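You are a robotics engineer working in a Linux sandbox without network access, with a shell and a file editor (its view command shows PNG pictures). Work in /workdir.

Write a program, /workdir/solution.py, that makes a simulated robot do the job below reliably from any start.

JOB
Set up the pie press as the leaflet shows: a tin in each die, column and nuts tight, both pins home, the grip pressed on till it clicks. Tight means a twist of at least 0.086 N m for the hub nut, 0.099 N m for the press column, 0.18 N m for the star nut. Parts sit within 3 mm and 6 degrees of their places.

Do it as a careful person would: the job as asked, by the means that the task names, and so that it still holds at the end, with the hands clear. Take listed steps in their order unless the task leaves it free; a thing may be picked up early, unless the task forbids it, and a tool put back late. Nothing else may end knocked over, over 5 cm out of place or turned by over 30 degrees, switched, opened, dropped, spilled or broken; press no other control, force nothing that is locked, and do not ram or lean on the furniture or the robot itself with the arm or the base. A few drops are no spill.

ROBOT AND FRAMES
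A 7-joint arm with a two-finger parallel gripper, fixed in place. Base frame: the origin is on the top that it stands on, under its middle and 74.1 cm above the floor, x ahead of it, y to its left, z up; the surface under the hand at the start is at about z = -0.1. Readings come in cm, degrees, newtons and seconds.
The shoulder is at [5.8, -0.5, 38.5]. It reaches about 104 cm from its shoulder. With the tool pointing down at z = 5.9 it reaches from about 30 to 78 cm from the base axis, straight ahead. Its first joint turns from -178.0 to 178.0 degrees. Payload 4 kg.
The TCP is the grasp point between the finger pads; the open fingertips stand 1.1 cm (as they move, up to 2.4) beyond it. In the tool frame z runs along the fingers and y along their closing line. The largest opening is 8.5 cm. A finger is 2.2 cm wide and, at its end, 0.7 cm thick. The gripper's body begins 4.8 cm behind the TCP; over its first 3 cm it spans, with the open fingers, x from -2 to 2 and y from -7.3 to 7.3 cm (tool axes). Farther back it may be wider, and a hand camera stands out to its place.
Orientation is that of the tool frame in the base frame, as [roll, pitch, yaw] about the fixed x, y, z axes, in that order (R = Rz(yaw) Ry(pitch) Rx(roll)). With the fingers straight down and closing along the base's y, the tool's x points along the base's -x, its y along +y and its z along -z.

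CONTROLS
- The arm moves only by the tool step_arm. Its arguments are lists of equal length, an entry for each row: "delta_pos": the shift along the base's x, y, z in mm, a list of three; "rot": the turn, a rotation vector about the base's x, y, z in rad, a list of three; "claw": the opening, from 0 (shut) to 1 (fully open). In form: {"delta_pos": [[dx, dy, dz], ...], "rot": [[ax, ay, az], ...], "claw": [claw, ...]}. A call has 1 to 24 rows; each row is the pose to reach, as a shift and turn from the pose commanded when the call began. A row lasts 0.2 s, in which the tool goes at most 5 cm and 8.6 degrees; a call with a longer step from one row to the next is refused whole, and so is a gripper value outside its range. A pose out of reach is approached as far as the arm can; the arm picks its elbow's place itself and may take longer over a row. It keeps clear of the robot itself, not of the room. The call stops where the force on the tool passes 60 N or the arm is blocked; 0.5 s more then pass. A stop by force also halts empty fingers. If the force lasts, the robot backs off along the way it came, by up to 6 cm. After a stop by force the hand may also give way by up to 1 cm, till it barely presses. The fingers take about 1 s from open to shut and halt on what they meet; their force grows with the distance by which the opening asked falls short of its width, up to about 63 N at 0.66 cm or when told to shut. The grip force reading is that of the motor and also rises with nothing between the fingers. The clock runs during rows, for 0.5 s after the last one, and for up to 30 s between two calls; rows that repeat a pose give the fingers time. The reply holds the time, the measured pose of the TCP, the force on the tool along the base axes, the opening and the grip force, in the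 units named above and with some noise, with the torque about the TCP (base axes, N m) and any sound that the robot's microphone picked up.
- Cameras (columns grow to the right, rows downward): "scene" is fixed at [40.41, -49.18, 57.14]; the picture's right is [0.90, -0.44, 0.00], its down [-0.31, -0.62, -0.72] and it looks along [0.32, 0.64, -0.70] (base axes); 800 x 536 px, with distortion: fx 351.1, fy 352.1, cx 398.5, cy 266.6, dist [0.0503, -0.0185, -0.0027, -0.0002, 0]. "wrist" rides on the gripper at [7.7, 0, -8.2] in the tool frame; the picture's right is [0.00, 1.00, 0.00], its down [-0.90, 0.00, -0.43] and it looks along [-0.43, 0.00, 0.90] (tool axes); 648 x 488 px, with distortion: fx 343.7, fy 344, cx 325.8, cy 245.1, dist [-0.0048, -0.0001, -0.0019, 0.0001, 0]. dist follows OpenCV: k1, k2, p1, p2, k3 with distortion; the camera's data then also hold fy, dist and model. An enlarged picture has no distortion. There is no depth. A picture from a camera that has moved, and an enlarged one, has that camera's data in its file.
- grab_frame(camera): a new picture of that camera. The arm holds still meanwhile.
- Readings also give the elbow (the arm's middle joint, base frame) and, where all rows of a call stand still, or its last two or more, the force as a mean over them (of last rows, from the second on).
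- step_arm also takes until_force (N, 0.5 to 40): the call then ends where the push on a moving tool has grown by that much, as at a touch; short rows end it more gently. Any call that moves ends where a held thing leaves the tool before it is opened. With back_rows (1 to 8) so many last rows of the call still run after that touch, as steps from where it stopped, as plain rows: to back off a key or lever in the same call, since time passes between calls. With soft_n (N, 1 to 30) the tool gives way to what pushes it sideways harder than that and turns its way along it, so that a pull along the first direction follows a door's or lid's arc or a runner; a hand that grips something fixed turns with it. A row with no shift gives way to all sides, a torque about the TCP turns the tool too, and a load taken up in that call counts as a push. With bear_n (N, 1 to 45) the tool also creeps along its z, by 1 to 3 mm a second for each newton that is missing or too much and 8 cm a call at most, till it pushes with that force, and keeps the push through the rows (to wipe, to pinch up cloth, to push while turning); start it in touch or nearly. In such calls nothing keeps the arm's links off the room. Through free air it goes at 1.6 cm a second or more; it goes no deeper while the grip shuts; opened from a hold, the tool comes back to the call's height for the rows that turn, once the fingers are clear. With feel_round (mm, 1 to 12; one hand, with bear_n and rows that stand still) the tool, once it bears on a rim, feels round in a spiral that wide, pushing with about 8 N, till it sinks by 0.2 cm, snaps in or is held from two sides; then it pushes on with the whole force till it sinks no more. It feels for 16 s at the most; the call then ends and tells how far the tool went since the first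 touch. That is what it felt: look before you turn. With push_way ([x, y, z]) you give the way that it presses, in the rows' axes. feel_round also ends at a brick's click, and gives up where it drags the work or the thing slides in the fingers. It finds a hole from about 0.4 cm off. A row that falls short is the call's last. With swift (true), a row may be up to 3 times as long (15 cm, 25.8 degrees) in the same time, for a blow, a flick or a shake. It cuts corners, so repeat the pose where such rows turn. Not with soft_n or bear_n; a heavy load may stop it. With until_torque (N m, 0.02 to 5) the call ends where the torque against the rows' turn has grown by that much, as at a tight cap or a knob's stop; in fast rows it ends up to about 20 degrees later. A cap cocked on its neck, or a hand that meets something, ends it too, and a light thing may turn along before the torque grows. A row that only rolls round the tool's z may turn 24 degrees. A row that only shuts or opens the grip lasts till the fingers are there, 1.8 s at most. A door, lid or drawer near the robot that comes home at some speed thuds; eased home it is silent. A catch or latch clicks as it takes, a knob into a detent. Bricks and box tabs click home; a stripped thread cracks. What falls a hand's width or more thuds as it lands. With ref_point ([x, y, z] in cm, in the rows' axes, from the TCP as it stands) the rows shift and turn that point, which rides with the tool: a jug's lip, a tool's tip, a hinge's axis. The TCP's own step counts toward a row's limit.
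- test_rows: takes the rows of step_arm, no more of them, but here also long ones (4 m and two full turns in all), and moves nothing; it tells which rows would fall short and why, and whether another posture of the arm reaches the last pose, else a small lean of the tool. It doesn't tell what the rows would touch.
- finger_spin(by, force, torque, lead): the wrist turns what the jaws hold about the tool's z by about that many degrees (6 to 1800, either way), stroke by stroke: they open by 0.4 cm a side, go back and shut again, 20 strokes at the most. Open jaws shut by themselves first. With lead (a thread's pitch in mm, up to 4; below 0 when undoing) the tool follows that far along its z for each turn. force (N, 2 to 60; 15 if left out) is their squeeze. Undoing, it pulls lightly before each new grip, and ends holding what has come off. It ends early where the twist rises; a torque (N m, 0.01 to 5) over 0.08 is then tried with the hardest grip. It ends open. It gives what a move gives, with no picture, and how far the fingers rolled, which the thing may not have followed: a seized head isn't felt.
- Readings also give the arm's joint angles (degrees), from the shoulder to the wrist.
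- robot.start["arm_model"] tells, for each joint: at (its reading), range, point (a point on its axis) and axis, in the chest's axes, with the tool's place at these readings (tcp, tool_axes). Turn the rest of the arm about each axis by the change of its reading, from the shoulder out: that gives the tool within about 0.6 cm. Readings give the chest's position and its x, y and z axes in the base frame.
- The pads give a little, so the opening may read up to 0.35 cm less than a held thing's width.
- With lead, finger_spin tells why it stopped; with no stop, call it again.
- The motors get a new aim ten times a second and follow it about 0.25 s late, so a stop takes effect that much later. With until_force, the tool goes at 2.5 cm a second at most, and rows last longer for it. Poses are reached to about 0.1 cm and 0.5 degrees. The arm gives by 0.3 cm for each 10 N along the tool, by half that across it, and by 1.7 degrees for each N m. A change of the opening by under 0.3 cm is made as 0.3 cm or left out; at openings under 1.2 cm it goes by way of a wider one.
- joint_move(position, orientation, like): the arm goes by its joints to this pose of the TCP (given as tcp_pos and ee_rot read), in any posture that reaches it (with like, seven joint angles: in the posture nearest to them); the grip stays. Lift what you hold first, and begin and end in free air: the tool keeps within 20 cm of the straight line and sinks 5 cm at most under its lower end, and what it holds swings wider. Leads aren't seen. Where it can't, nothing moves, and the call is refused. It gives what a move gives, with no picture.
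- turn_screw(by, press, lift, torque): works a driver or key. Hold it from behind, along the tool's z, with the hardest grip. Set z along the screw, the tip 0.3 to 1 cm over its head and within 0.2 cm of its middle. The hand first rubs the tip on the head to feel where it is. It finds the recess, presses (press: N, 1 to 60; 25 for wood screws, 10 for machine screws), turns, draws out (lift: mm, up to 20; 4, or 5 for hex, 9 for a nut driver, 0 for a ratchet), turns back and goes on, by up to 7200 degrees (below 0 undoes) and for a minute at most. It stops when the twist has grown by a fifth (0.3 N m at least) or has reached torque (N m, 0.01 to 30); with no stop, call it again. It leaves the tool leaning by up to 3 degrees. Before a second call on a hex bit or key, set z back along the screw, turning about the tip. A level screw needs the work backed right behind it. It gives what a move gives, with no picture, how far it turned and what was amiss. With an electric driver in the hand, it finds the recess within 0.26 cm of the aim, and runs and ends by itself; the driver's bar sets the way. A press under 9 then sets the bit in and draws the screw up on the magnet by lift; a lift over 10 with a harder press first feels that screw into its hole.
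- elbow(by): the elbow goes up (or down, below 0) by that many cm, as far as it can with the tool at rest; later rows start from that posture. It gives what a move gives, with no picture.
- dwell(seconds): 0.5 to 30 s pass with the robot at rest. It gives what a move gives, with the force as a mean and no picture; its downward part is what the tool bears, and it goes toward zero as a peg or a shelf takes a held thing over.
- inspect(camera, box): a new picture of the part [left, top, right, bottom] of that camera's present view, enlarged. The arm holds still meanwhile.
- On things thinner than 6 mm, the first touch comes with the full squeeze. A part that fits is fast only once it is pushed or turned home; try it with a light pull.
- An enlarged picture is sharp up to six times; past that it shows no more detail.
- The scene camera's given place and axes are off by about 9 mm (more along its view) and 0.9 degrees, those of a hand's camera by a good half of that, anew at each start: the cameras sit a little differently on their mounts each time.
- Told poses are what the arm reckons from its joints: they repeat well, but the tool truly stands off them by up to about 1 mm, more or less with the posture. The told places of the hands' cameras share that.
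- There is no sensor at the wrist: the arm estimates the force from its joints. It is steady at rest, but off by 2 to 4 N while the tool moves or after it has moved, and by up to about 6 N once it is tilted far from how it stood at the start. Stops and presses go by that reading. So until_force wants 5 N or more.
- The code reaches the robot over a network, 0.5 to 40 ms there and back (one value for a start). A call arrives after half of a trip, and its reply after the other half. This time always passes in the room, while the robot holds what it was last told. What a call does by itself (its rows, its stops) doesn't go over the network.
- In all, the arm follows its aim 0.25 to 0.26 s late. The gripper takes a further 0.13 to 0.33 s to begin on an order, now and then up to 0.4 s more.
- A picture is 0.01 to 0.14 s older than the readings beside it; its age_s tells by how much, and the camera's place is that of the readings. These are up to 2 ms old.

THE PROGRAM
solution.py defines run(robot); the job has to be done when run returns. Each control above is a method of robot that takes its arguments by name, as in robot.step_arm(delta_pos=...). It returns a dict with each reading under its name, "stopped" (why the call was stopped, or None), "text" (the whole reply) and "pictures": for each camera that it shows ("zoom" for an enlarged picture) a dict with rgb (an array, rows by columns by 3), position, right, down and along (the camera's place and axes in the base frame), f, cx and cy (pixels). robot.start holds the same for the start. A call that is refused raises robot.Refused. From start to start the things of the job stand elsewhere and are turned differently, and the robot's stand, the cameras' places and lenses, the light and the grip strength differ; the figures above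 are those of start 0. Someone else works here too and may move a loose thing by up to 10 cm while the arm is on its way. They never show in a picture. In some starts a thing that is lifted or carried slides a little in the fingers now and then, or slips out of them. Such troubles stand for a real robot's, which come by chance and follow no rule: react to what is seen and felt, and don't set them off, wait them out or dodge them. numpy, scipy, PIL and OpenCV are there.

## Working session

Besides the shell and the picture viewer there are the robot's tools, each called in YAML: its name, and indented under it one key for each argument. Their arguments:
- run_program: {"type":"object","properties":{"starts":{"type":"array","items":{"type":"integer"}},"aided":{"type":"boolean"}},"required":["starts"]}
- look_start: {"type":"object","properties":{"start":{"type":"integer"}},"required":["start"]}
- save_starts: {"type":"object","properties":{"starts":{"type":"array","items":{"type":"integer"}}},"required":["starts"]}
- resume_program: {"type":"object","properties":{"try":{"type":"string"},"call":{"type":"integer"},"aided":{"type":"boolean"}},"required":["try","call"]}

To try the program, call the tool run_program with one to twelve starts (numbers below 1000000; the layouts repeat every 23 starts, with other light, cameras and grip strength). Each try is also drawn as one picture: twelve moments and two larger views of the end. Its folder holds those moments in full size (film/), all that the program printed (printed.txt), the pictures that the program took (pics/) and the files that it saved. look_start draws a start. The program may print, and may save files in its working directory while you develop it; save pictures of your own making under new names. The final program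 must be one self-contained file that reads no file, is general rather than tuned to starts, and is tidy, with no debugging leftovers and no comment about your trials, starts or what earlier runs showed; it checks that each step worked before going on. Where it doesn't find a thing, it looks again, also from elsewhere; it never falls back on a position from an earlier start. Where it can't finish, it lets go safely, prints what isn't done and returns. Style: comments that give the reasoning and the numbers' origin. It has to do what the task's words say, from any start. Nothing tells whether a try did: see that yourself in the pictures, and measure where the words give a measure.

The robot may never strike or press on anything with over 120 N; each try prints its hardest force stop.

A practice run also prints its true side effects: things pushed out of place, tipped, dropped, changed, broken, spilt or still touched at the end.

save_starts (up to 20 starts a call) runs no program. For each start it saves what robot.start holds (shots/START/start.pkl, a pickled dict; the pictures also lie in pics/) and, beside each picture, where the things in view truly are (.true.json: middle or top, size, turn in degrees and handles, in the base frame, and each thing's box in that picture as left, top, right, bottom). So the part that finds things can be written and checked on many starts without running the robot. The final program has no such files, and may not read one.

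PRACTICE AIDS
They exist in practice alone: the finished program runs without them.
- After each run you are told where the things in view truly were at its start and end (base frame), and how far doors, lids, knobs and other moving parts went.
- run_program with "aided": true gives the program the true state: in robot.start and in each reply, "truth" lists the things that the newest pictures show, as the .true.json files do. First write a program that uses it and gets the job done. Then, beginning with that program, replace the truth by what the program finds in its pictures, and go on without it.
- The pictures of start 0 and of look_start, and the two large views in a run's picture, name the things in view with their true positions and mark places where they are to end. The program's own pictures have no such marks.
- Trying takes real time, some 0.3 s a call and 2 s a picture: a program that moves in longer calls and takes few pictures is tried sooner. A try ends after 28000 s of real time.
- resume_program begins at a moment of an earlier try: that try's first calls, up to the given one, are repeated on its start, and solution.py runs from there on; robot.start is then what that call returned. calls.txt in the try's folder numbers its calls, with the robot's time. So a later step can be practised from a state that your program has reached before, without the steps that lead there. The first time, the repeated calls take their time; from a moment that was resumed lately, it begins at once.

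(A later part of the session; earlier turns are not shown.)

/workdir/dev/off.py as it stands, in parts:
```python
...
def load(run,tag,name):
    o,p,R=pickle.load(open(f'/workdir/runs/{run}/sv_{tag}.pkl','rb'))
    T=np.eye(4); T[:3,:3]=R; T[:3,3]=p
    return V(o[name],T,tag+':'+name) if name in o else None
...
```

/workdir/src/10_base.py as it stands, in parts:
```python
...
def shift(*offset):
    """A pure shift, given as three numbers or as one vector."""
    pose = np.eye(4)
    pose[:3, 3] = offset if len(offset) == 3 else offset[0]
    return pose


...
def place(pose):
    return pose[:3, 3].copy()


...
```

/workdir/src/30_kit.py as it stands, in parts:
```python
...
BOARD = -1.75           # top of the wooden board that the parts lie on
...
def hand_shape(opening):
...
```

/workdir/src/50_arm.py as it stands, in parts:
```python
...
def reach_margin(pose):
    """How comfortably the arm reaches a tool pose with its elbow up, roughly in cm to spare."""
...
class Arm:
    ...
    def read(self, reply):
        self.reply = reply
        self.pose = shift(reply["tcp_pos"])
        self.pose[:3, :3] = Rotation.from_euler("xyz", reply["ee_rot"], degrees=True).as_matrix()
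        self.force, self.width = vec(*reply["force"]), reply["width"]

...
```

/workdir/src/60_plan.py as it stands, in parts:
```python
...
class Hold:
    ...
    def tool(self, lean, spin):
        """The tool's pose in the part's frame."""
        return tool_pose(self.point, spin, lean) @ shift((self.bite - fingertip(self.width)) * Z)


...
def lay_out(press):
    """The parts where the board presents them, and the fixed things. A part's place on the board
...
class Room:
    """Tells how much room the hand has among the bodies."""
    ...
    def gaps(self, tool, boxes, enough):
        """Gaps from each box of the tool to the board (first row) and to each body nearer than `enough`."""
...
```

```bash
cd /workdir && cat src/60_plan.py dev/e4.py
```

```text
# ---------------------------------------------------------------------------
# Parts, ways to hold them, and room for the hand.
# ---------------------------------------------------------------------------

class Hold:
    """A way to pinch a part: the fingers close across `width` round `point` and their tips pass it
    by `bite`. At a lean of 0 they point along the part's -z; `spins` turn them about that axis."""

    def __init__(self, point, width, bite, leans=(0,), spins=range(0, 360, 10), cost=0.0, gap=0.6):
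        self.point, self.width, self.bite = vec(*point), width, bite
        self.leans, self.spins, self.cost, self.gap = leans, spins, cost, gap

    def tool(self, lean, spin):
        """The tool's pose in the part's frame."""
        return tool_pose(self.point, spin, lean) @ shift((self.bite - fingertip(self.width)) * Z)


class Body:
    """Something with a shape and a pose in the base frame."""

    def __init__(self, name, shape, pose):
        self.name, self.shape, self.pose = name, shape, pose
        self.cloud = surface_of(shape)
        self.box = Block(self.cloud.min(0), self.cloud.max(0))
        self.middle = (self.box.low + self.box.high) / 2

    def points(self, pose=None):
        return apply(self.pose if pose is None else pose, self.cloud)


class Part(Body):
    """A loose part. It looks the same after a turn of `repeat` degrees about its z (0: any turn);
    `squeeze` is how far under its width the fingers are asked to close."""

    def __init__(self, name, shape, pose, holds, repeat=0, squeeze=0.7):
        super().__init__(name, shape, pose)
        self.holds, self.repeat, self.squeeze = holds, repeat, squeeze
        self.home = pose


def either_way(*leans):
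    return sorted({sign * lean for lean in leans for sign in (-1, 1)}, key=abs)


def lay_out(press):
    """The parts where the board presents them, and the fixed things. A part's place on the board
    only says where to look first: each is found in a picture before it is touched."""
    def at(x, y, z=0.0):
        return press @ shift(x, y, BOARD + z)

    slight, steep = either_way(0, 10, 20, 30), either_way(*range(0, 75, 5))
    parts = [
        Part("column", COLUMN, at(16, 11.5), [Hold((0, 0, 11.6), 2.19, 1.7)]),
        Part("sleeve", SLEEVE, at(23.5, 11.5), [Hold((0, 0, 5.6), 3.15, 0.5)]),
        Part("washer", WASHER, at(-17, 4, 0.82), [Hold((0, 0, 0.125), 4.0, 0.3)], squeeze=0.4),
        Part("turntable", TURNTABLE, at(-32.5, 5.5, 0.8), [Hold((0, 0, 2.6), 2.96, 0.85, steep)], repeat=90),
        Part("hub nut", HUB_NUT, at(-17, 11.5), [Hold((0, 0, 1.2), 2.95, 0.75)]),
        Part("index pin", INDEX_PIN, at(13.5, -12.5, 0.16), [Hold((0, 0, 3.4), 1.6, 0.6)]),
        Part("punch", PUNCH, at(39, 4), [Hold((0, 0, 8.0), 1.2, 1.5)]),
        Part("head", HEAD, at(31, 11), [Hold((0, -3.1, 4.4), 2.18, 1.4, slight, (90, 270))], repeat=360),
        Part("lever", LEVER, at(15.5, 4.5, 1.48), [Hold((0, -3.0, 0), 0.96, 0.45, (0,), (90, 270))], repeat=360),
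        Part("star nut", STAR_NUT, at(39, 11.5), [Hold((0, 0, 1.2), 3.2, 0.75, (0,), range(0, 360, 60))], repeat=60),
        Part("pivot pin", PIVOT_PIN, at(26.8, -5.5, 1.57) @ Z_TO_X, [Hold((0, 0, 4.9), 1.6, 0.7, either_way(90))]),
        Part("grip", GRIP, at(22.57, 4.2, 1.76) @ Z_TO_FRONT, [Hold((0, 0, 4.4), 2.3, 1.1, either_way(90))])]
    for k, spot in enumerate([(-16, -4.5), (-21, -12.5), (-30, -12.5), (-39, -12.5)], 1):
        parts.append(Part(f"die {k}", DIE, at(*spot), [Hold((0, 0, 2.15), 5.75, 0.6, steep)]))
    for k, spot in enumerate([(21, -13), (30, -13), (39, -13), (39, -4.5)], 1):
        parts.append(Part(f"tin {k}", TIN, at(*spot), [Hold((0, 0, 2.1), 5.1, 0.42)], squeeze=0.4))

    rests = [("washer's peg", at(-17, 4), Lathe([(0, 0), (1.3, 0), (1.3, 0.8), (0.55, 0.8), (0.45, 1.5), (0, 1.5)])),
             ("turntable's peg", at(-32.5, 5.5), Lathe([(0, 0), (1.3, 0), (1.3, 0.8), (0.55, 0.8), (0.45, 2), (0, 2)])),
             ("index pin's holder", at(13.5, -12.5), Lathe([(0, 0), (0.9, 0), (0.9, 2.52), (0, 2.52)])),
             ("lever's rest", at(15.5, 1.9), Block((-0.45, -2.85, 0), (0.45, 2.85, 0.78))),
             ("grip's front rest", at(22.57, 3.0), Block((-1.5, -0.3, 0), (1.5, 0.3, 1.8))),
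             ("grip's rear rest", at(22.57, -3.3), Block((-1.7, -0.3, 0), (1.7, 0.3, 1.8))),
             ("pivot pin's front rest", at(27.9, -5.5), Block((-0.3, -0.7, 0), (0.3, 0.7, 1.5))),
             ("pivot pin's rear rest", at(31.0, -5.5), Block((-0.55, -0.45, 0), (0.55, 0.45, 0.77)))]
    fixed = [Body("plate", PLATE, press), Body("spindle", SPINDLE, press), Body("stud", STUD, press)]
    fixed += [Body(name, [solid], pose) for name, pose, solid in rests]
    return {part.name: part for part in parts}, fixed


def box_distances(points, low, high):
    """The least distance from any of the points to each box; below zero inside it."""
    outside = np.maximum(low[:, None] - points, points - high[:, None])
    return (np.linalg.norm(np.maximum(outside, 0), axis=2) + np.minimum(outside.max(2), 0)).min(1)


class Room:
    """Tells how much room the hand has among the bodies."""

    def __init__(self, press, bodies):
        self.press = press
        self.clouds = [np.float32(body.points()) for body in bodies]
        # The leaflet's stand leans away from the board's rear edge; this slope covers it.
        slope = [(x, 19 + 0.5 * z, z - 3) for x in range(-40, 26, 2) for z in range(0, 32, 2)]
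        self.clouds.append(np.float32(apply(press, slope)))
        self.middles = np.array([(c.min(0) + c.max(0)) / 2 for c in self.clouds])
        self.radii = np.array([np.linalg.norm(c - m, axis=1).max() for c, m in zip(self.clouds, self.middles)])

    def gaps(self, tool, boxes, enough):
        """Gaps from each box of the tool to the board (first row) and to each body nearer than `enough`."""
        low, high = np.float32([b.low for b in boxes]), np.float32([b.high for b in boxes])
        lowest = tool[2, 3] + np.minimum(low * tool[2, :3], high * tool[2, :3]).sum(1)
        rows = [lowest - self.press[2, 3] - BOARD]
        back = np.float32(inv(tool))
        for cloud, middle, radius in zip(self.clouds, apply(back, self.middles), self.radii):
            near = box_distances(middle[None], low, high) < radius + enough
            if near.any():
                row = np.full(len(boxes), float(enough))
                row[near] = box_distances(cloud @ back[:3, :3].T + back[:3, 3], low[near], high[near])
                rows.append(row)
        return np.array(rows)

    def cost(self, tool, openings, way_out):
        """What speaks against working at this tool pose and leaving it by the offset `way_out`."""
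        margin = min(reach_margin(tool), reach_margin(shift(way_out) @ tool))
        if margin < 0:
            return np.inf
        cost = 3 * max(0, 1 - margin / 3) ** 2
        boxes = [box for opening in openings for box in hand_shape(opening)]
        # The fingers' boxes are exact and have to come close; the rest of the hand is known less well.
        finger = np.array([box.low[2] > -4 for box in boxes])
        least, ample = np.where(finger, 0.03, 0.15), np.where(finger, 0.7, 2.0)
        for share in (0, 0.4, 1):
            gaps = self.gaps(shift(share * way_out) @ tool, boxes, 2.0)
            if (gaps < least).any():
                return np.inf
            tight = np.maximum(0, 1 - gaps / ample) ** 2
            cost += 2 * (tight[:, finger].max(1).sum() + tight[:, ~finger].max(1).sum())
        return cost

    def route(self, start, goal, boxes):
        """Corners of a way between two tool poses: up, across and down, as low as leaves 2 cm
        all round, since a part that slips out should not fall far."""
        ends = min(self.gaps(pose, boxes, 2.0).min() for pose in (start, goal))
        if norm((place(goal) - place(start))[:2]) < 4 and self.passable([start, goal], boxes, min(1.0, ends - 0.1)):
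            return [goal]
        middle = (place(start) + place(goal)) / 2
        easy = tool_pose(apply(turn(bearing(middle) * Z), 55 * X) + SHOULDER * X, bearing(middle) - 90)
        for via in ([], [easy]):
            for height in np.arange(min(start[2, 3], goal[2, 3]), 42, 2.0):
                corners = [shift(max(0, height - pose[2, 3]) * Z) @ pose for pose in [start] + via + [goal]]
                if self.passable(corners, boxes, 2.0):
                    return corners + [goal]
        raise Trouble("no clear way for the hand")

    def passable(self, corners, boxes, gap):
        poses = [corners[0]] + [p for a, b in zip(corners, corners[1:]) for p in between(a, b, 2.0, 10)]
        return (all(reach_margin(pose) > -0.2 for pose in poses)
                and all(self.gaps(pose, boxes, gap).min() >= gap for pose in poses))

import pickle,time,functools,os
from scipy.optimize import least_squares
np.set_printoptions(precision=2,suppress=True,linewidth=200)
log=functools.partial(print,file=open('log.txt','w',buffering=1))
BASE = PLATE + SPINDLE + STUD
NP=[0]
def dump(view,tag,items):
    NP[0]+=1; im=np.uint8(view.image)
    for sh,P,oth in items:
        p,n,w=view.outline(sh,P,oth,8)
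        for q in view.pixels(apply(inv(view.pose)@P,p)): cv2.circle(im,(int(q[0]*8),int(q[1]*8)),9,(255,0,255),-1,cv2.LINE_AA,3)
    cv2.imwrite(f'o{NP[0]:03d}_{tag.replace(" ","")}.jpg',im[...,::-1])
def six(P): return np.r_[place(P),turn_between(np.eye(4),P)]
def extra(r): return {k:v for k,v in r.items() if k not in('text','truth','pictures','tcp_pos','ee_rot','elbow','chest position','chest axes','joint angles',"joints allow a turn about the tool's z of")}
def find_plate(view, guesses, reach, step):
    return max([locate(view,BASE,g,[],g,(2,2,1,0.6,0.6,4),(reach,reach,1.0),step,[(0,0,a) for a in(-2,0,2)]) for g in guesses],key=lambda f:f[1])
class Job:
    def __init__(s,robot):
        s.robot=robot; s.arm=Arm(robot); s.eye=Eye(robot,s.arm); s.held=None
    def calibrate(s):
        arm,eye=s.arm,s.eye
        arm.slide(Z*max(0,37-arm.aim[2,3])); arm.move(tool_pose((50,0,37),-20))
        v=eye.picture('wrist'); press,q=find_plate(v,plate_candidates(v),1.6,0.4)
        press=shift(place(press))@turn(Z*heading(press[:3,0]))
        mid=apply(press,(0,2.5,0)); b=bearing(mid); corners=apply(press,[(x,y,0) for x in(-9.5,9.5) for y in(-9.5,14.5)])
        views=[];found=[]
        for dist,yaw,lean in((37,-15,20),(35,-15,-10),(35,-90,0),(35,-175,-20),(36,-175,12)):
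            goal=eye.viewpoint(mid,dist,b+yaw,lean); arm.move(goal)
            if yaw==-90: arm.call('elbow',by=20); log(extra(arm.reply))
            arm.follow([arm.aim])
            v=eye.look_at(corners,2); p,q=find_plate(v,[press],1.5,.3)
            log(place(goal),round(reach_margin(goal),1),arm.reply['joint angles'],round(q,2)); views.append(v); found.append(p)
        def poses(i):
            return lambda x:(shift(x[10+3*i:13+3*i])@views[i].told@shift(x[:3])@turn(x[3:6]),shift(x[6:9])@press@turn(x[9]*Z))
        spread=np.r_[[.6]*3,[.6]*3,[3]*3,3,[.035]*3*len(views)]
        def res(x):
            out=[x/spread]
            for i,v in enumerate(views):
                c,p=poses(i)(x); out.append((v.pixels(apply(inv(c)@p@inv(press),corners))-v.pixels(apply(inv(v.pose)@found[i]@inv(press),corners))).ravel())
            return np.concatenate(out)
        x=fit_edges([(v,BASE,[],poses(i)) for i,v in enumerate(views)],least_squares(res,spread*0).x,spread,(.15,.08,.04,.04)); log(x)
        s.press=poses(0)(x)[1]; eye.mount=shift(x[:3])@turn(x[3:6])
        s.parts,s.fixed=lay_out(s.press); s.done=[]
    def save(s,tag):
        log('=== state',tag,'t',s.arm.reply['t'])
        pickle.dump((s.press,s.eye.mount,{n:p.pose for n,p in s.parts.items()},s.done,{c:p for c,p in s.robot.start['pictures'].items()},s.eye.on_tool),open(f'state_{tag}.pkl','wb'))
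    def bodies(s,*skip): return [b for b in list(s.parts.values())+s.fixed if b not in skip and b is not s.held]
    def others(s,point,*skip):
        out=[(b.shape,b.pose) for b in s.bodies(*skip) if norm(apply(b.pose,b.middle)-point)<22]
        if s.held and s.held not in skip: out.append((s.held.shape,s.arm.pose@s.grasp))
        return out
    def travel(s,goal):
        boxes=hand_shape(s.arm.width)
        if s.held: p=s.held.points(s.grasp); boxes.append(Block(p.min(0),p.max(0)))
        way=Room(s.press,s.bodies()).route(s.arm.aim,goal,boxes)
        st=s.arm.move(*way,pace=3 if s.held else 4.5)
        if st or norm(place(s.arm.pose)-place(goal))>.3: log('TRAVEL',s.arm.reply['text']); raise Trouble('travel')
    def truth(s,part,pose=None):
        c=apply(part.pose if pose is None else pose,part.middle); key=part.name.rstrip(' 1234')
        t=[t for t in s.arm.reply.get('truth',[]) if t['name'].endswith(key)]
        if not t: return ''
        t=min(t,key=lambda t:norm(t['centre']-c)); return f"truth d={(t['centre']-c)@s.press[:3,:3]} tilt {t['tilt']} yaw {t['yaw']}"
    def plan(s,part,seat,way=Z):
        room=Room(s.press,s.bodies(part)); best=np.inf,None
        for hold in part.holds:
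            for lean in hold.leans:
                def costs(pose,gap,out):
                    c=[]
                    for spin in hold.spins:
                        T=pose@hold.tool(lean,spin); l,y=lean_and_yaw(T); base=norm(l)/12+abs(y-bearing(place(T))+90)/200
                        c.append(base+room.cost(T,(hold.width,hold.width+2*gap),-3*T[:3,2]) if base<best[0] and norm(l)<76 else np.inf)
                    return np.array(c)
                a=costs(part.pose,hold.gap,None)
                if not np.isfinite(a.min()): continue
                b=costs(seat,.3,None); sp=np.array(hold.spins); d=sp[:,None]-sp[None]
                tot=hold.cost+a[:,None]+b[None]+abs(wrap(d))/400
                if part.repeat: tot[d%part.repeat!=0]=np.inf
                i,j=np.unravel_index(tot.argmin(),tot.shape)
                if tot[i,j]<best[0]: best=tot[i,j],(hold,lean,sp[i],sp[j])
        log('plan',part.name,round(best[0],2),best[1] and best[1][1:])
        return best[1]
    def sight(s,part):
        v=s.eye.look_at(part.points(),1.0); c=apply(part.pose,part.middle); oth=s.others(c,part)
        P,q=locate(v,part.shape,part.pose,oth,shift(c),(.5,.5,.04,0,0,2),(.45,.45,0),.15)
        log(' sight',part.name,six(inv(part.pose)@P),round(q,2),s.truth(part,P)); dump(v,'s'+part.name,[(part.shape,P,oth)])
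        if q<.45: raise Trouble('not seen')
        part.pose=P
    def pick(s,part,seat):
        hold,lean,a,b=s.plan(part,seat); arm=s.arm; G=hold.tool(lean,a)
        over=fingertip(hold.width)-apply(inv(G),part.cloud[np.hypot(*(part.cloud-hold.point)[:,:2].T)<3])[:,2].min()
        arm.claw=min(1,(hold.width+2*hold.gap)/FULL_OPENING); arm.follow([arm.aim])
        s.travel(part.pose@G@shift(-(over+2)*Z)); s.sight(part)
        T=part.pose@G
        arm.move(T@shift(-(over+.3)*Z))
        st=arm.move(T,until_force=12,pace=.5)
        if st: log('approach stop',st)
        arm.settle(T,within=.03)
        arm.open_to(hold.width-part.squeeze); log(' grip',hold.width,extra(arm.reply),'err',six(inv(T)@arm.pose),arm.reply['joint angles'])
        s.held,s.hold=part,hold; s.grasp=inv(arm.pose)@part.pose
        st=arm.slide(3.2*Z,pace=1); log(' lift',st,arm.force,arm.width)
        return seat@turn((b-a)*Z)
    def inhand(s):
        part=s.held; P=s.arm.pose@s.grasp; v=s.eye.look_at(part.points(P),.7)
        F=s.arm.pose.copy(); F[:3,3]=apply(P,s.hold.point); oth=s.others(place(F),part)
        Q,q=locate(v,part.shape,P,oth,F,(.2,.04,.2,.5,3,.5),(.3,0,.3),.1,[(0,a,0) for a in(-2,0,2)])
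        log(' inhand',six(inv(F)@Q@inv(P)@F),round(q,2),s.arm.width,s.truth(part,Q)); dump(v,'h'+part.name,[(part.shape,Q,oth)])
        s.grasp=inv(s.arm.pose)@Q
    def target(s,point,names,size=3.0):
        v=s.eye.look_at([point],size); bs=[b for b in s.bodies() if b.name in names]
        terms=[(v,b.shape,s.others(point,b),lambda x,b=b:(v.pose,shift(x)@b.pose)) for b in bs]
        x=fit_edges(terms,np.zeros(3),(.08,.08,.03),(.08,.04,.02))
        log(' target',x,[round(v.match(b.shape,shift(x)@b.pose,t[2]),2) for b,t in zip(bs,terms)]); dump(v,'t'+s.held.name,[(b.shape,shift(x)@b.pose,t[2]) for b,t in zip(bs,terms)])
        return shift(x)
    def offer(s,seat,depth,names,way=Z,lead=(0,0,0),size=3):
        arm=s.arm; T=seat@inv(s.grasp)
        s.travel(shift((depth+2.5)*way)@T); s.inhand()
        if names: seat=s.target(apply(seat,lead)+depth*way,names,size)@seat
        T=seat@inv(s.grasp); pre=shift((depth+.25)*way)@T
        arm.move(pre,pace=1.5); arm.settle(pre,apply(s.grasp,lead))
        log(' offered err',apply(arm.pose@s.grasp,lead)-apply(pre@s.grasp,lead),turn_between(pre,arm.pose))
        s.seat=seat; return seat
    def gap(s,way=Z): return (place(s.arm.pose@s.grasp)-place(s.seat))@way
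    def push(s,way=Z,force=8,beyond=.3):
        f0=s.arm.force; st=s.arm.slide(-(s.gap(way)+beyond)*way,pace=.4,until_force=force)
        log(' push gap',round(s.gap(way),3),'dF',s.arm.force-f0,extra(s.arm.reply))
    def release(s,final=None,spread=(.2,.2,.1,1,1,2)):
        arm,part=s.arm,s.held; part.pose=arm.pose@s.grasp if final is None else final
        arm.open_to(s.hold.width+.6); s.held=None; log(' open',extra(arm.reply))
        arm.move(arm.aim@shift(-(s.hold.bite+4.5)*Z),pace=1.5); s.check(part,spread)
    def check(s,part,spread=(.2,.2,.1,1,1,2)):
        v=s.eye.look_at(part.points(),1.0); c=apply(part.pose,part.middle); oth=s.others(c,part)
        P,q=locate(v,part.shape,part.pose,oth,shift(c),spread,(.3,.3,.3),.15,[(0,0,a) for a in range(-30,30,5)] if part.repeat==60 else [(0,0,0)]); part.pose=P
        log(' check',part.name,six(inv(s.press)@P),round(q,2),s.truth(part,P)); dump(v,'c'+part.name,[(part.shape,P,oth)])
    def put(s,name,local,depth,names,beyond=.3,drop=0,size=3):
        part=s.parts[name]; seat=s.pick(part,s.press@shift(drop*Z)@local); seat=s.offer(seat,depth-drop,names,size=size); s.push(beyond=0 if drop else beyond); s.release(shift(-drop*Z)@seat)
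    def screw(s,name,local,depth,names,lead,torque):
        part=s.parts[name]; seat=s.pick(part,s.press@local); seat=s.offer(seat,depth,names); s.push(force=6)
        for k in range(4):
            r=s.arm.call('finger_spin',by=1800,lead=lead,torque=torque); log(' spin gap',round(s.gap(),3),extra(r),r['joint angles'])
            if r['stopped']: break
        s.release(seat,(.2,.2,.1,1,1,40))
def steps(j):
    C=shift(0,COLUMN_Y,0)
    yield 'stage',lambda:j.put('die 4',shift(-3,-13.5,BOARD),0,[])
    yield 'column',lambda:j.screw('column',C,1.42,['plate','stud'],1.5,.2)
    yield 'sleeve',lambda:j.put('sleeve',C@shift(.8*Z),13.8,['column'],drop=1.9)
    yield 'washer',lambda:j.put('washer',np.eye(4),5.06,['plate','spindle'],drop=.25)
    yield 'turntable',lambda:j.put('turntable',shift(.25*Z),4.81,['plate','spindle'],size=9)
    yield 'hub',lambda:j.screw('hub nut',shift(3.8*Z),1.26,['turntable','spindle'],1.25,.17)
    yield 'index',lambda:j.put('index pin',shift(BUSH-1.15*Z),2.4,['turntable'])
    spots=[(0,DIE_RING),(-DIE_RING,0),(DIE_RING,0),(0,-DIE_RING)]
    for k,p in zip((4,1,2,3),spots): yield f'die{k}',lambda:j.put(f'die {k}',shift(*p,.45),.8,['turntable'])
    for k,d,p in zip((1,2,3,4),(4,1,2,3),spots): yield f'tin{k}',lambda:j.put(f'tin {k}',shift(*p,1.63),1.5,[f'die {d}'],beyond=0)
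    yield 'punch',lambda:j.put('punch',shift(0,DIE_RING,1.72),2.1,['tin 1','die 4'])
    yield 'head',lambda:j.put('head',C@shift(6.93*Z),7.64,['column'])
    yield 'lever',lambda:j.put('lever',inv(j.press)@j.parts['head'].pose@shift(PIVOT),1.6,['head'])
    yield 'star',lambda:j.screw('star nut',C@shift(13.3*Z),1.27,['column','head'],1.25,.3)
    def side(name,local,depth,names,force):
        part=j.parts[name]; seat=j.pick(part,local); way=seat[:3,2]; seat=j.offer(seat,depth,names,way); j.push(way,10); j.push(way,force,1.0); j.arm.slide(.1*way); j.release(seat)
    yield 'pin',lambda:side('pivot pin',j.parts['head'].pose@shift(PIVOT+(1.09-3.2)*X)@Z_TO_X,3.2,['head'],10)
    yield 'grip',lambda:side('grip',j.parts['lever'].pose@shift(-5.2*Y)@Z_TO_FRONT,2.4,['lever'],35)
def run(robot):
    if RESUME:
        press,mount,poses,done,pics,on_tool=pickle.load(open(RESUME,'rb')); robot.start['pictures']=pics
        j=Job(robot); j.press,j.eye.mount,j.done,j.eye.on_tool=press,mount,done,on_tool; j.parts,j.fixed=lay_out(press)
        for n,p in poses.items(): j.parts[n].pose=p
    else:
        j=Job(robot); j.calibrate(); j.arm.follow([j.arm.aim]); j.save('cal')
    for n,f in steps(j):
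        if n in j.done: continue
        t=time.time(); f(); j.done.append(n); j.arm.follow([j.arm.aim]); log(' real',round(time.time()-t)); j.save(n)
        if n==UNTIL: break
```

View /workdir/start0/pics/000_scene.png

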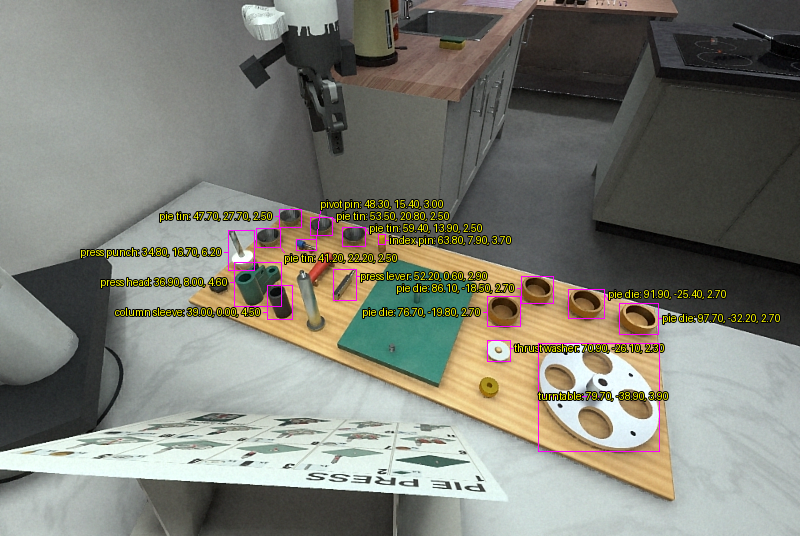

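View /workdir/tmp/leaflet.png

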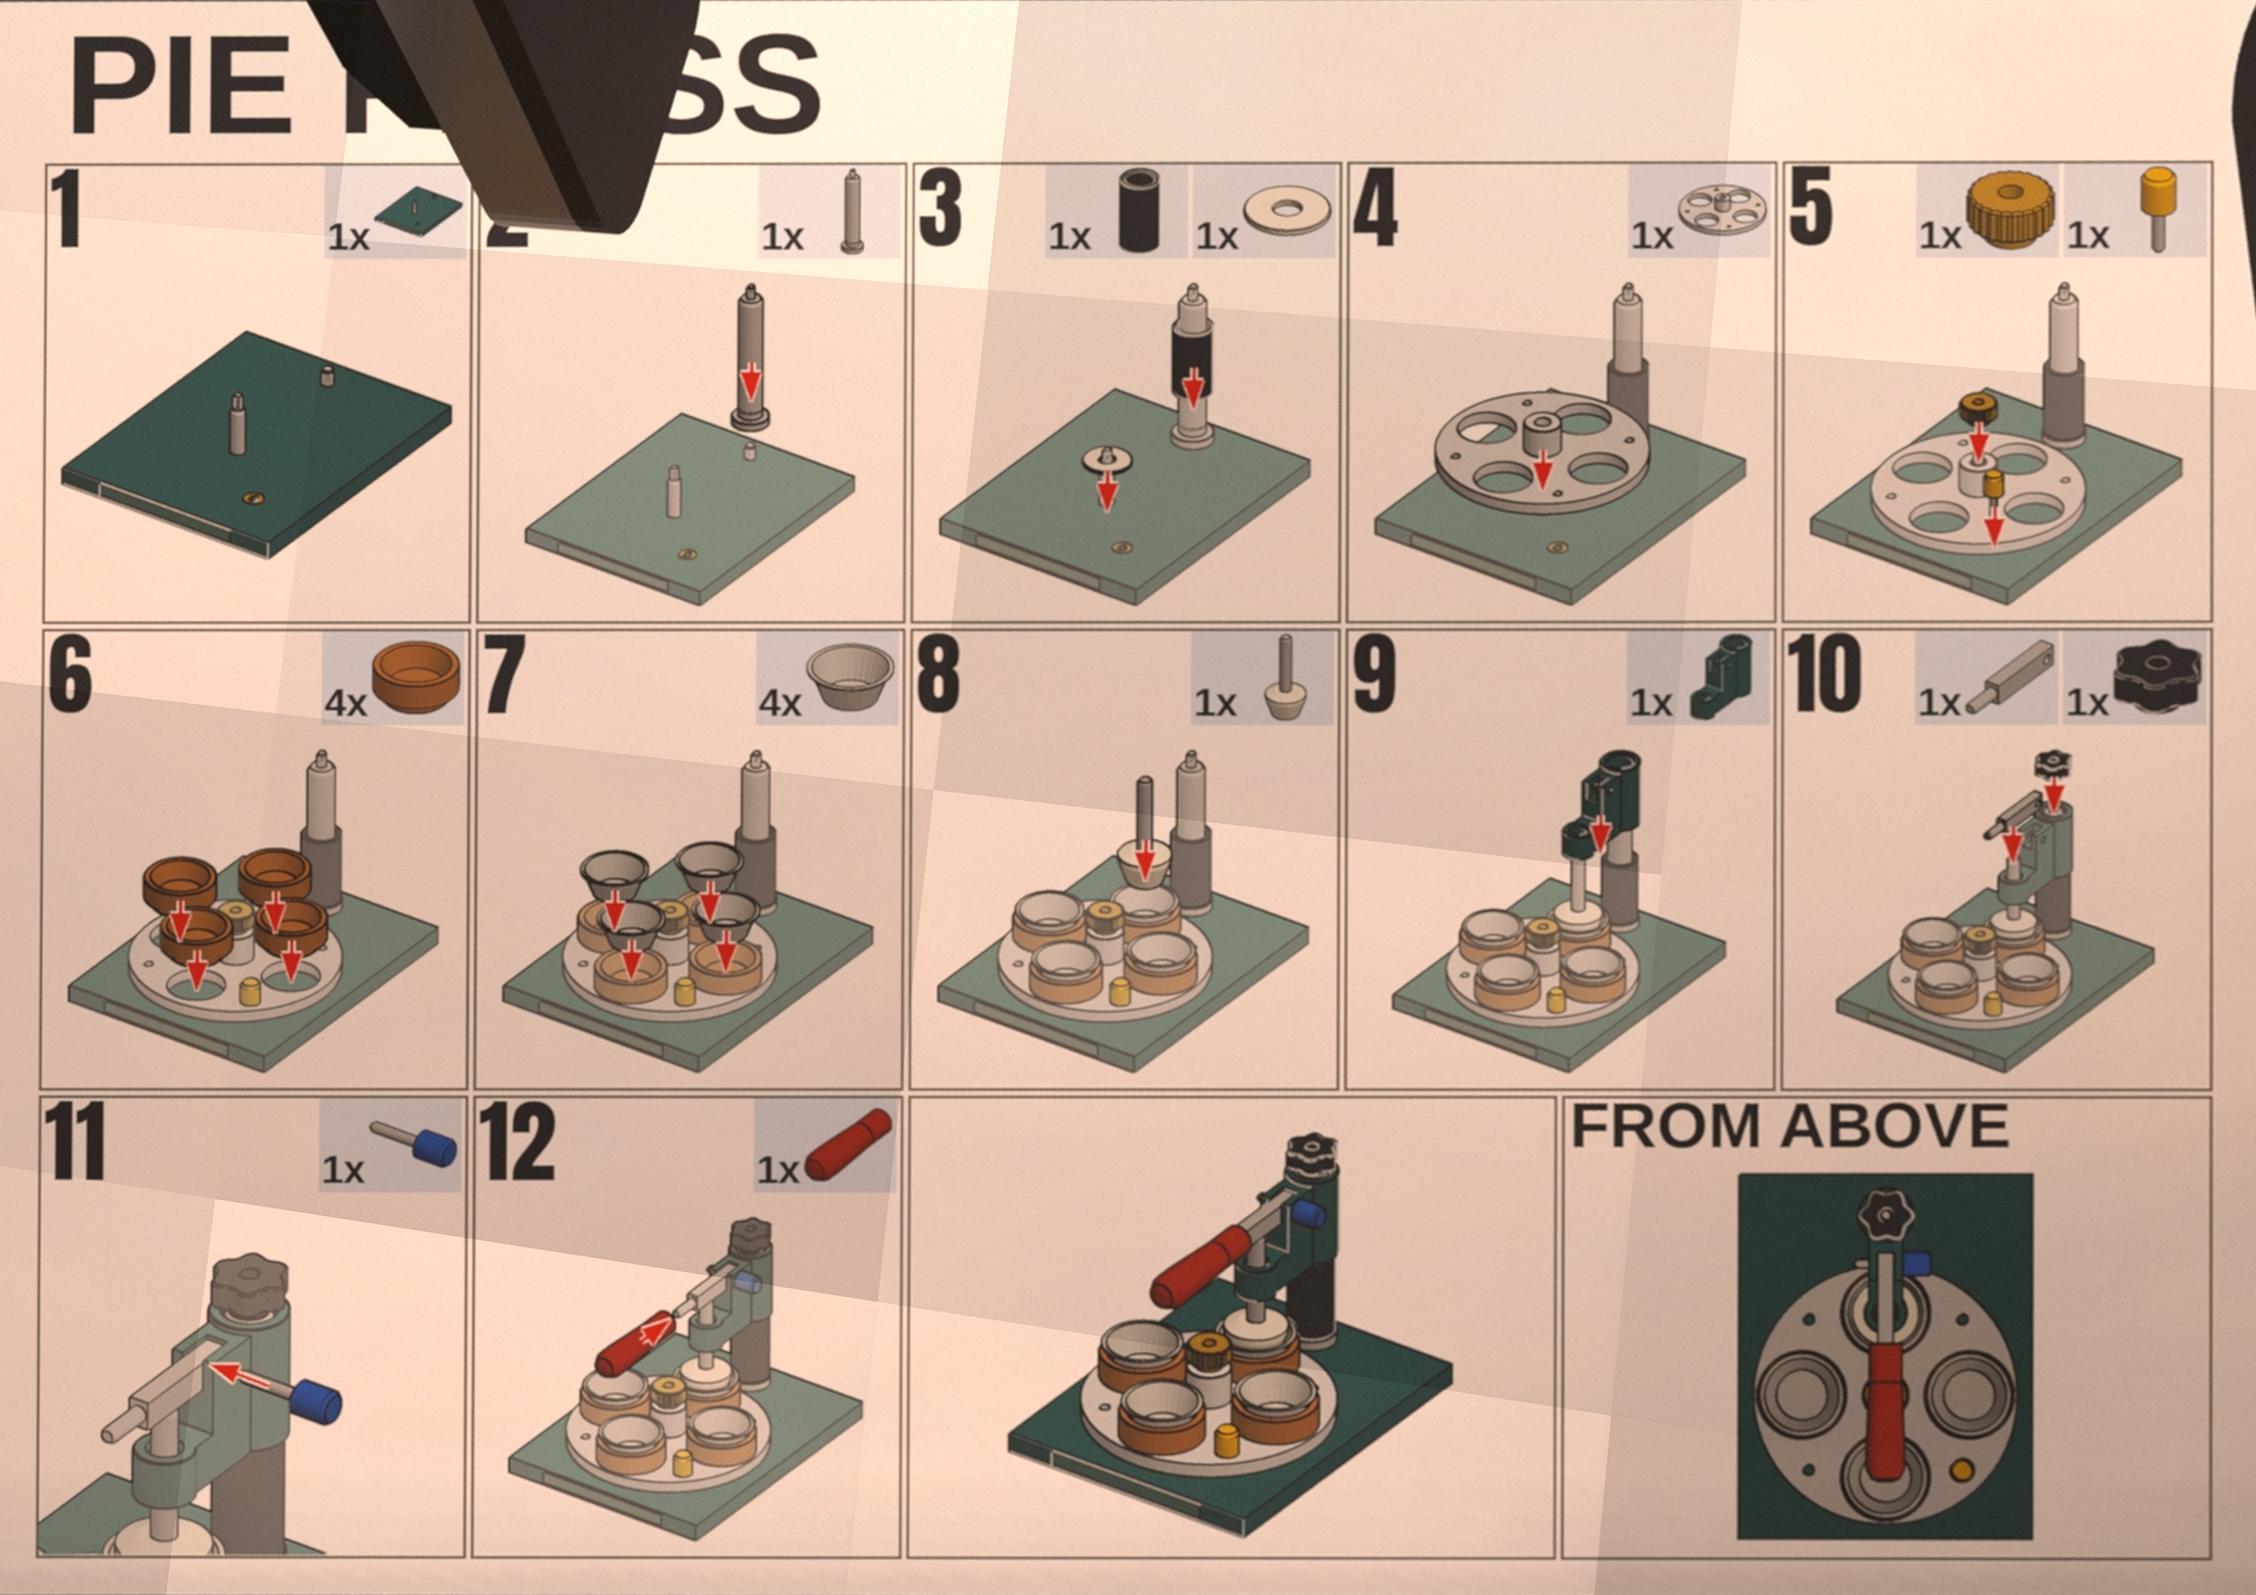

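```bash
cd /workdir && cat runs/012_start0/log.txt; cat > dev/p1.py <<'EOF'
import glob,pickle
exec(''.join(open(f).read() for f in sorted(glob.glob('/workdir/src/[1-6]*.py'))))
np.set_printoptions(precision=2,suppress=True,linewidth=200)
press=pickle.load(open('/workdir/runs/012_start0/state_cal.pkl','rb'))[0]
parts,fixed=lay_out(press)
part=parts['die 4']; hold=part.holds[0]
room=Room(press,[b for b in list(parts.values())+fixed if b is not part])
for nm,pose in(('pick',part.pose),('stage',press@shift(-3,-13.5,BOARD))):
  print(nm,place(pose))
  for lean in (-50,-55,-60,-65,-70):
    for spin in range(0,360,10):
        T=pose@hold.tool(lean,spin); m=reach_margin(T)
        if m>-1:
            g=room.gaps(T,hand_shape(hold.width+1.2),2.0)
            print(lean,spin,round(m,2),g.min(0))
EOF
python3 dev/p1.py | head -70; ls shots/0; python3 -c "
import pickle;s=pickle.load(open('shots/0/start.pkl','rb'));print(s['arm_model'])"
```

```text
[52.05 -7.56 28.58] 8.6 [-37.7, 24.9, -45.0, 111.8, 44.5, 40.3, 118.0] 0.88
[ 64.82 -14.3   28.45] 4.2 [-27.1, 60.4, -43.8, 40.6, 32.3, 96.8, 152.4] 0.9
{'stopped': None, 't': 12.4, 'force': [-2.1, -0.7, 0.5], 'torque': [-0.01, -0.26, 0.01], 'width': 8.53, 'grasp_force': 0.0, 'out of reach, approached as far as the arm can': 'row 1'}
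[ 61.65 -11.94  28.72] 10.0 [-16.2, 41.0, -7.4, 69.2, 4.9, 70.1, 86.1] 0.9
[ 53.28 -11.57  27.4 ] 7.0 [-7.1, 20.8, 11.2, 112.1, -15.0, 28.5, 21.1] 0.88
[ 67.84 -13.57  28.91] 0.2 [-10.9, 66.5, 9.3, 16.2, -7.4, 109.7, 5.7] 0.85
[ 0.19 -0.08 -0.42  0.3   0.09 -0.09 -0.44  0.43  0.28  0.06 -0.   -0.01  0.03  0.01  0.01 -0.02 -0.02 -0.    0.   -0.   -0.02  0.01  0.01  0.01 -0.02]
=== state cal t 21.8
plan die 4 inf None
pick [ 97.68 -32.12   1.38]
-50 20 -0.85 [ 1.89  2.    2.    2.    2.   -0.21  2.    2.    1.12  1.89  1.26  2.    1.12  1.89  2.    2.  ]
-50 30 -0.33 [1.89 2.   3.16 2.   2.   0.38 2.   2.   1.12 1.76 0.8  1.38 1.12 1.89 2.   2.  ]
-50 40 -0.8 [1.89 2.   2.   2.   2.   1.46 2.   2.   1.12 1.19 0.33 0.78 1.12 1.89 2.   2.  ]
-55 20 0.32 [ 1.36  1.49  2.    2.    2.   -0.78  2.    2.    1.08  1.77  0.84  1.62  1.08  1.77  2.    2.  ]
-55 30 0.89 [1.36 1.5  2.39 2.   2.   0.1  2.   2.   1.08 1.53 0.43 1.01 1.08 1.77 2.   2.  ]
-55 40 0.37 [1.36 1.9  2.4  2.   2.   0.87 2.   2.   1.07 0.9  0.02 0.47 1.08 1.77 2.   2.  ]
-60 10 -0.54 [ 0.81  0.68  1.61  2.    2.   -1.52  2.    2.    1.05  1.65  0.94  1.99  1.05  1.65  2.    2.  ]
-60 20 1.17 [ 0.81  0.67  1.61  2.    2.   -1.12  2.    2.    1.05  1.65  0.4   1.18  1.05  1.65  2.    2.  ]
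-60 30 1.77 [0.81 0.65 1.61 2.   2.   0.01 2.   2.   1.05 1.36 0.04 0.62 1.05 1.65 2.   2.  ]
-60 40 1.23 [ 0.81  1.44  1.61  2.    2.    0.21  2.    2.    0.87  0.67 -0.21  0.14  1.05  1.65  2.    2.  ]
-60 50 -0.43 [ 0.81  1.68  2.    2.    2.   -0.45  2.    2.    0.64  0.36 -0.24  0.01  1.05  1.65  2.    2.  ]
-65 10 -0.11 [ 0.26 -0.13  0.81  1.79  2.   -1.57  2.    2.    1.03  1.54  0.45  1.61  1.03  1.54  1.86  2.  ]
-65 20 1.69 [ 0.27 -0.13  0.81  1.79  2.   -1.12  2.    2.    1.03  1.54 -0.    0.73  1.03  1.54  1.86  2.  ]
-65 30 2.32 [ 0.27 -0.04  0.8   2.    2.   -0.28  2.    2.    1.03  1.28 -0.36  0.21  1.03  1.54  1.86  2.  ]
-65 40 1.75 [ 0.26  1.21  0.83  2.    2.   -0.31  2.    2.    0.78  0.56 -0.52 -0.19  1.03  1.54  1.86  2.  ]
-65 50 0.0 [ 0.25  0.91  1.81  2.    2.   -1.06  2.    2.    0.56  0.27 -0.47 -0.17  1.03  1.54  1.86  2.  ]
-70 10 -0.02 [-0.23 -0.79 -0.01  0.4   1.62 -1.57  2.    2.    1.02  1.43  0.3   1.36  1.02  1.43  1.52  2.  ]
-70 20 1.85 [-0.23 -0.81  0.    0.43  1.62 -1.14  2.    2.    1.02  1.43 -0.43  0.23  1.02  1.43  1.52  1.94]
-70 30 2.52 [-0.23 -0.27  0.04  1.44  2.   -1.14  2.    2.    1.02  1.26 -0.41 -0.16  1.02  1.43  1.52  1.98]
-70 40 1.92 [-0.24  0.46  0.28  1.29  2.   -1.14  2.    2.    0.76  0.55 -0.52 -0.46  1.02  1.43  1.52  2.  ]
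-70 50 0.11 [-0.19  0.11  1.02  1.28  0.89 -1.68  2.    2.    0.56  0.27 -0.57 -0.38  1.02  1.43  1.52  2.  ]
stage [75.09 -4.07  1.38]
-50 0 0.4 [ 2.    2.    2.    2.    2.    2.    2.    2.    1.12  1.89  2.    2.   -0.23  0.18  1.18  1.59]
-50 10 1.66 [ 2.    2.    2.    2.    2.    0.68  2.    2.    1.12  1.89  2.    2.   -0.26  0.17  1.16  1.58]
-50 20 2.93 [ 2.83  2.    2.    2.    2.    0.62  2.    2.    1.12  1.89  2.    2.   -0.24  0.14  1.16  1.58]
-50 30 4.2 [ 2.55  2.    2.    2.    2.    0.62  2.    2.    1.12  1.89  2.    2.   -0.14  0.14  1.16  1.58]
-50 40 5.46 [1.62 2.   2.   2.   2.   0.62 2.   2.   1.12 1.89 2.   2.   0.06 0.16 1.17 1.58]
-50 50 6.73 [2.24 3.25 2.73 2.   2.   0.62 2.   2.   1.12 1.89 2.   2.   0.3  0.14 1.16 1.58]
-50 60 8.0 [2.   1.54 2.04 2.24 2.   0.62 2.   2.   1.12 1.89 2.   2.   0.6  0.43 1.16 1.58]
-50 70 9.27 [ 2.    1.25  2.35  1.84  2.   -0.59  2.    2.    1.12  1.89  1.9   2.    0.94  0.84  1.16  1.58]
-50 80 10.54 [ 2.    1.32  2.42  1.8   2.   -0.82  2.    2.    1.12  1.89  1.38  2.    1.12  1.28  1.16  1.58]
-50 90 11.8 [2.   1.14 2.22 1.93 2.   0.4  2.   2.   1.12 1.78 1.16 1.63 1.12 1.78 1.16 1.63]
-50 100 13.07 [2.69 2.38 2.21 2.   2.   0.62 2.   2.   1.12 1.27 1.16 1.58 1.12 1.89 1.39 2.  ]
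-50 110 9.44 [1.77 2.   2.   2.   2.   0.62 2.   2.   0.93 0.81 1.16 1.58 1.12 1.89 1.9  2.  ]
-50 120 5.21 [1.94 2.   2.   2.   2.   0.62 2.   2.   0.57 0.39 1.16 1.58 1.12 1.89 2.   2.  ]
-50 130 1.04 [2.   2.   2.   2.   2.   0.62 2.   2.   0.25 0.18 1.16 1.58 1.12 1.89 2.   2.  ]
-50 350 -0.86 [ 2.83  2.    2.    2.    2.    2.    8.56  2.    1.12  1.89  2.    2.   -0.11  0.16  1.16  1.58]
-55 0 0.39 [ 2.    2.    2.    2.    2.    0.93  2.    2.    1.08  1.77  2.    2.   -0.23  0.07  0.84  1.27]
-55 10 1.66 [ 2.    2.    2.    2.    2.    0.19  2.    2.    1.08  1.77  2.    2.   -0.26  0.08  0.81  1.26]
-55 20 2.92 [ 2.    2.    2.    2.    2.   -0.19  2.    2.    1.08  1.77  2.    2.   -0.24  0.02  0.81  1.26]
-55 30 4.19 [ 2.3   2.    2.    2.    2.   -0.19  2.    2.    1.08  1.77  2.    2.   -0.19  0.05  0.82  1.27]
-55 40 5.46 [ 0.9   2.    2.    2.    2.   -0.2   2.    2.    1.08  1.77  2.    2.   -0.01  0.05  0.82  1.26]
-55 50 6.73 [ 1.46  2.    2.    2.    2.   -0.18  2.    2.    1.08  1.77  2.    2.    0.21  0.03  0.82  1.26]
-55 60 8.0 [ 2.    1.07  0.92  1.8   1.76 -0.19  2.    2.    1.08  1.77  2.    2.    0.47  0.33  0.82  1.27]
-55 70 9.27 [ 2.3   0.08  1.18  1.2   1.53 -0.8   2.    2.    1.08  1.77  1.56  2.    0.78  0.68  0.81  1.27]
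-55 80 10.54 [ 2.3   0.14  1.24  1.12  1.5  -1.28  2.    2.    1.08  1.77  1.07  1.75  1.08  1.08  0.82  1.26]
-55 90 11.81 [ 2.31  0.06  1.05  1.37  1.6  -0.13  2.    2.    1.08  1.52  0.81  1.31  1.08  1.52  0.81  1.31]
-55 100 13.07 [ 1.96  2.14  1.4   2.69  2.12 -0.19  2.    2.    1.08  1.07  0.82  1.26  1.08  1.77  1.09  1.74]
-55 110 9.03 [ 0.89  2.    3.26  2.    2.   -0.17  2.    2.    0.77  0.66  0.82  1.26  1.08  1.77  1.54  2.  ]
-55 120 4.56 [ 1.67  2.    2.    2.    2.   -0.18  2.    2.    0.45  0.29  0.82  1.26  1.08  1.77  2.    2.  ]
-55 130 0.14 [ 2.    2.    2.    2.    2.   -0.19  2.    2.    0.17  0.08  0.81  1.27  1.08  1.77  2.    2.  ]
-55 320 -0.89 [3.32 2.   2.   2.   2.   1.48 2.   2.   1.08 1.77 2.   2.   0.69 1.13 2.56 1.81]
-55 350 -0.87 [ 2.    2.    2.    2.    2.    1.48  2.    2.    1.08  1.77  2.    2.   -0.15  0.07  0.81  1.26]
-60 0 0.39 [ 1.76  2.    2.    1.51  2.    0.51  2.    2.    1.05  1.65  2.    2.   -0.23 -0.02  0.51  0.94]
-60 10 1.65 [ 1.75  1.59  2.    1.5   2.   -0.03  2.    2.    1.05  1.65  2.    2.   -0.26 -0.01  0.47  0.94]
-60 20 2.92 [ 1.75  1.59  2.    1.68  2.   -0.81  2.    2.    1.05  1.65  2.    2.   -0.24 -0.06  0.46  0.94]
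-60 30 4.19 [ 1.75  1.59  2.    2.    2.   -0.84  2.    2.    1.05  1.65  2.    2.   -0.19 -0.04  0.47  0.94]
-60 40 5.46 [ 0.75  1.59  2.    2.    2.   -0.84  2.    2.    1.05  1.65  2.    2.   -0.09 -0.04  0.47  0.94]
-60 50 6.74 [ 1.04  1.59  2.    0.18  1.48 -0.84  2.    2.    1.05  1.65  2.    2.    0.1  -0.06  0.47  0.94]
-60 60 8.01 [ 1.75  0.86 -0.03  0.38  1.33 -0.81  2.    2.    1.05  1.65  1.69  2.    0.33  0.21  0.47  0.94]
-60 70 9.28 [ 1.75 -1.09 -0.03  0.88  0.88 -0.83  2.    2.    1.05  1.65  1.17  1.93  0.6   0.51  0.47  0.94]
-60 80 10.55 [ 1.75 -1.08  0.02  0.79  0.79 -1.41  2.    2.    1.05  1.62  0.75  1.41  0.91  0.86  0.48  0.95]
-60 90 11.81 [ 1.76 -0.12 -0.14  1.06  1.06 -0.81  2.    2.    1.05  1.25  0.46  0.98  1.05  1.25  0.46  0.98]
-60 100 12.98 [ 1.48  1.59  1.11  2.49  1.8  -0.85  2.    2.    0.9   0.85  0.49  0.94  1.05  1.61  0.76  1.4 ]
-60 110 8.46 [ 0.49  1.59  2.55  2.    2.   -0.82  2.    2.    0.6   0.5   0.47  0.94  1.05  1.65  1.17  1.94]
-60 120 3.77 [ 1.48  1.59  2.    2.    2.   -0.84  2.    2.    0.33  0.17  0.47  0.94  1.05  1.65  1.68  2.  ]
-60 130 -0.84 [ 1.75  1.59  2.    2.    2.   -0.76  2.    2.    0.1  -0.01  0.46  0.94  1.05  1.65  2.    2.  ]
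-60 350 -0.88 [ 1.75  2.    2.    1.49  2.    0.59  2.    2.    1.05  1.65  2.    2.   -0.15  0.02  0.47  0.94]
-65 0 0.38 [ 1.21  0.9   1.76  0.12  1.4  -0.28  2.    2.    1.03  1.54  1.86  2.   -0.23 -0.1   0.2   0.61]
pics
start.pkl
{'at': [-26.14, 39.78, -57.19, 85.06, 34.1, 73.71, 145.41], 'range': [[-175.0, 175.0], [-126.0, 126.0], [-175.0, 175.0], [2.0, 145.0], [-175.0, 175.0], [-117.0, 117.0], [-175.0, 175.0]], 'point': [[6.0, 0.0, -12.83], [5.76, -0.48, 0.0], [17.57, -6.99, 16.17], [29.43, -12.42, 32.68], [45.7, -0.58, 27.21], [54.06, 5.2, 24.25], [54.08, 5.22, 7.5]], 'axis': [[0.0, 0.0, 1.0], [0.4406, 0.8977, 0.0], [-0.5743, 0.2819, -0.7686], [-0.3411, 0.7711, 0.5377], [-0.7908, -0.5446, 0.2793], [-0.5673, 0.8235, -0.0007], [-0.0015, -0.0002, 1.0]], 'slides': [False, False, False, False, False, False, False], 'tcp': [54.1, 5.22, -6.7], 'tool_axes': [[-1.0, 0.0005, -0.0015], [0.0005, 1.0, 0.0002], [0.0015, 0.0002, -1.0]]}Exception ignored on flushing sys.stdout:
BrokenPipeError: [Errno 32] Broken pipe
```

```bash
cd /workdir && ls tmp | head -80; ls runs/010_start0 runs/011_start0 runs/011_start0/pics runs/011_start0/film
```

```text
bp.py
cal0.pkl
lay.py
leaf_raw.png
leaflet.png
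m_scene0.png
m_scene1.png
m_wrist0.png
m_wrist1.png
mont.py
stitch.py
sv.py
v.png
v2.png
runs/010_start0:
calls.txt
film
film.png
pics
printed.txt
solution.py

runs/011_start0:
calls.txt
film
film.png
log.txt
pics
printed.txt
solution.py

runs/011_start0/film:
00_0s.png
01_0s.png
02_5s.png
03_5s.png
04_5s.png
05_13s.png
06_13s.png
07_18s.png
08_18s.png
09_18s.png
10_21s.png
11_21s.png

runs/011_start0/pics:
000_scene.json
000_scene.png
000_wrist.json
000_wrist.png
003_zoom.json
003_zoom.png
004_zoom.json
004_zoom.png
008_zoom.json
008_zoom.png
011_zoom.json
011_zoom.png
015_zoom.json
015_zoom.png
019_zoom.json
019_zoom.png
022_zoom.json
022_zoom.png
```

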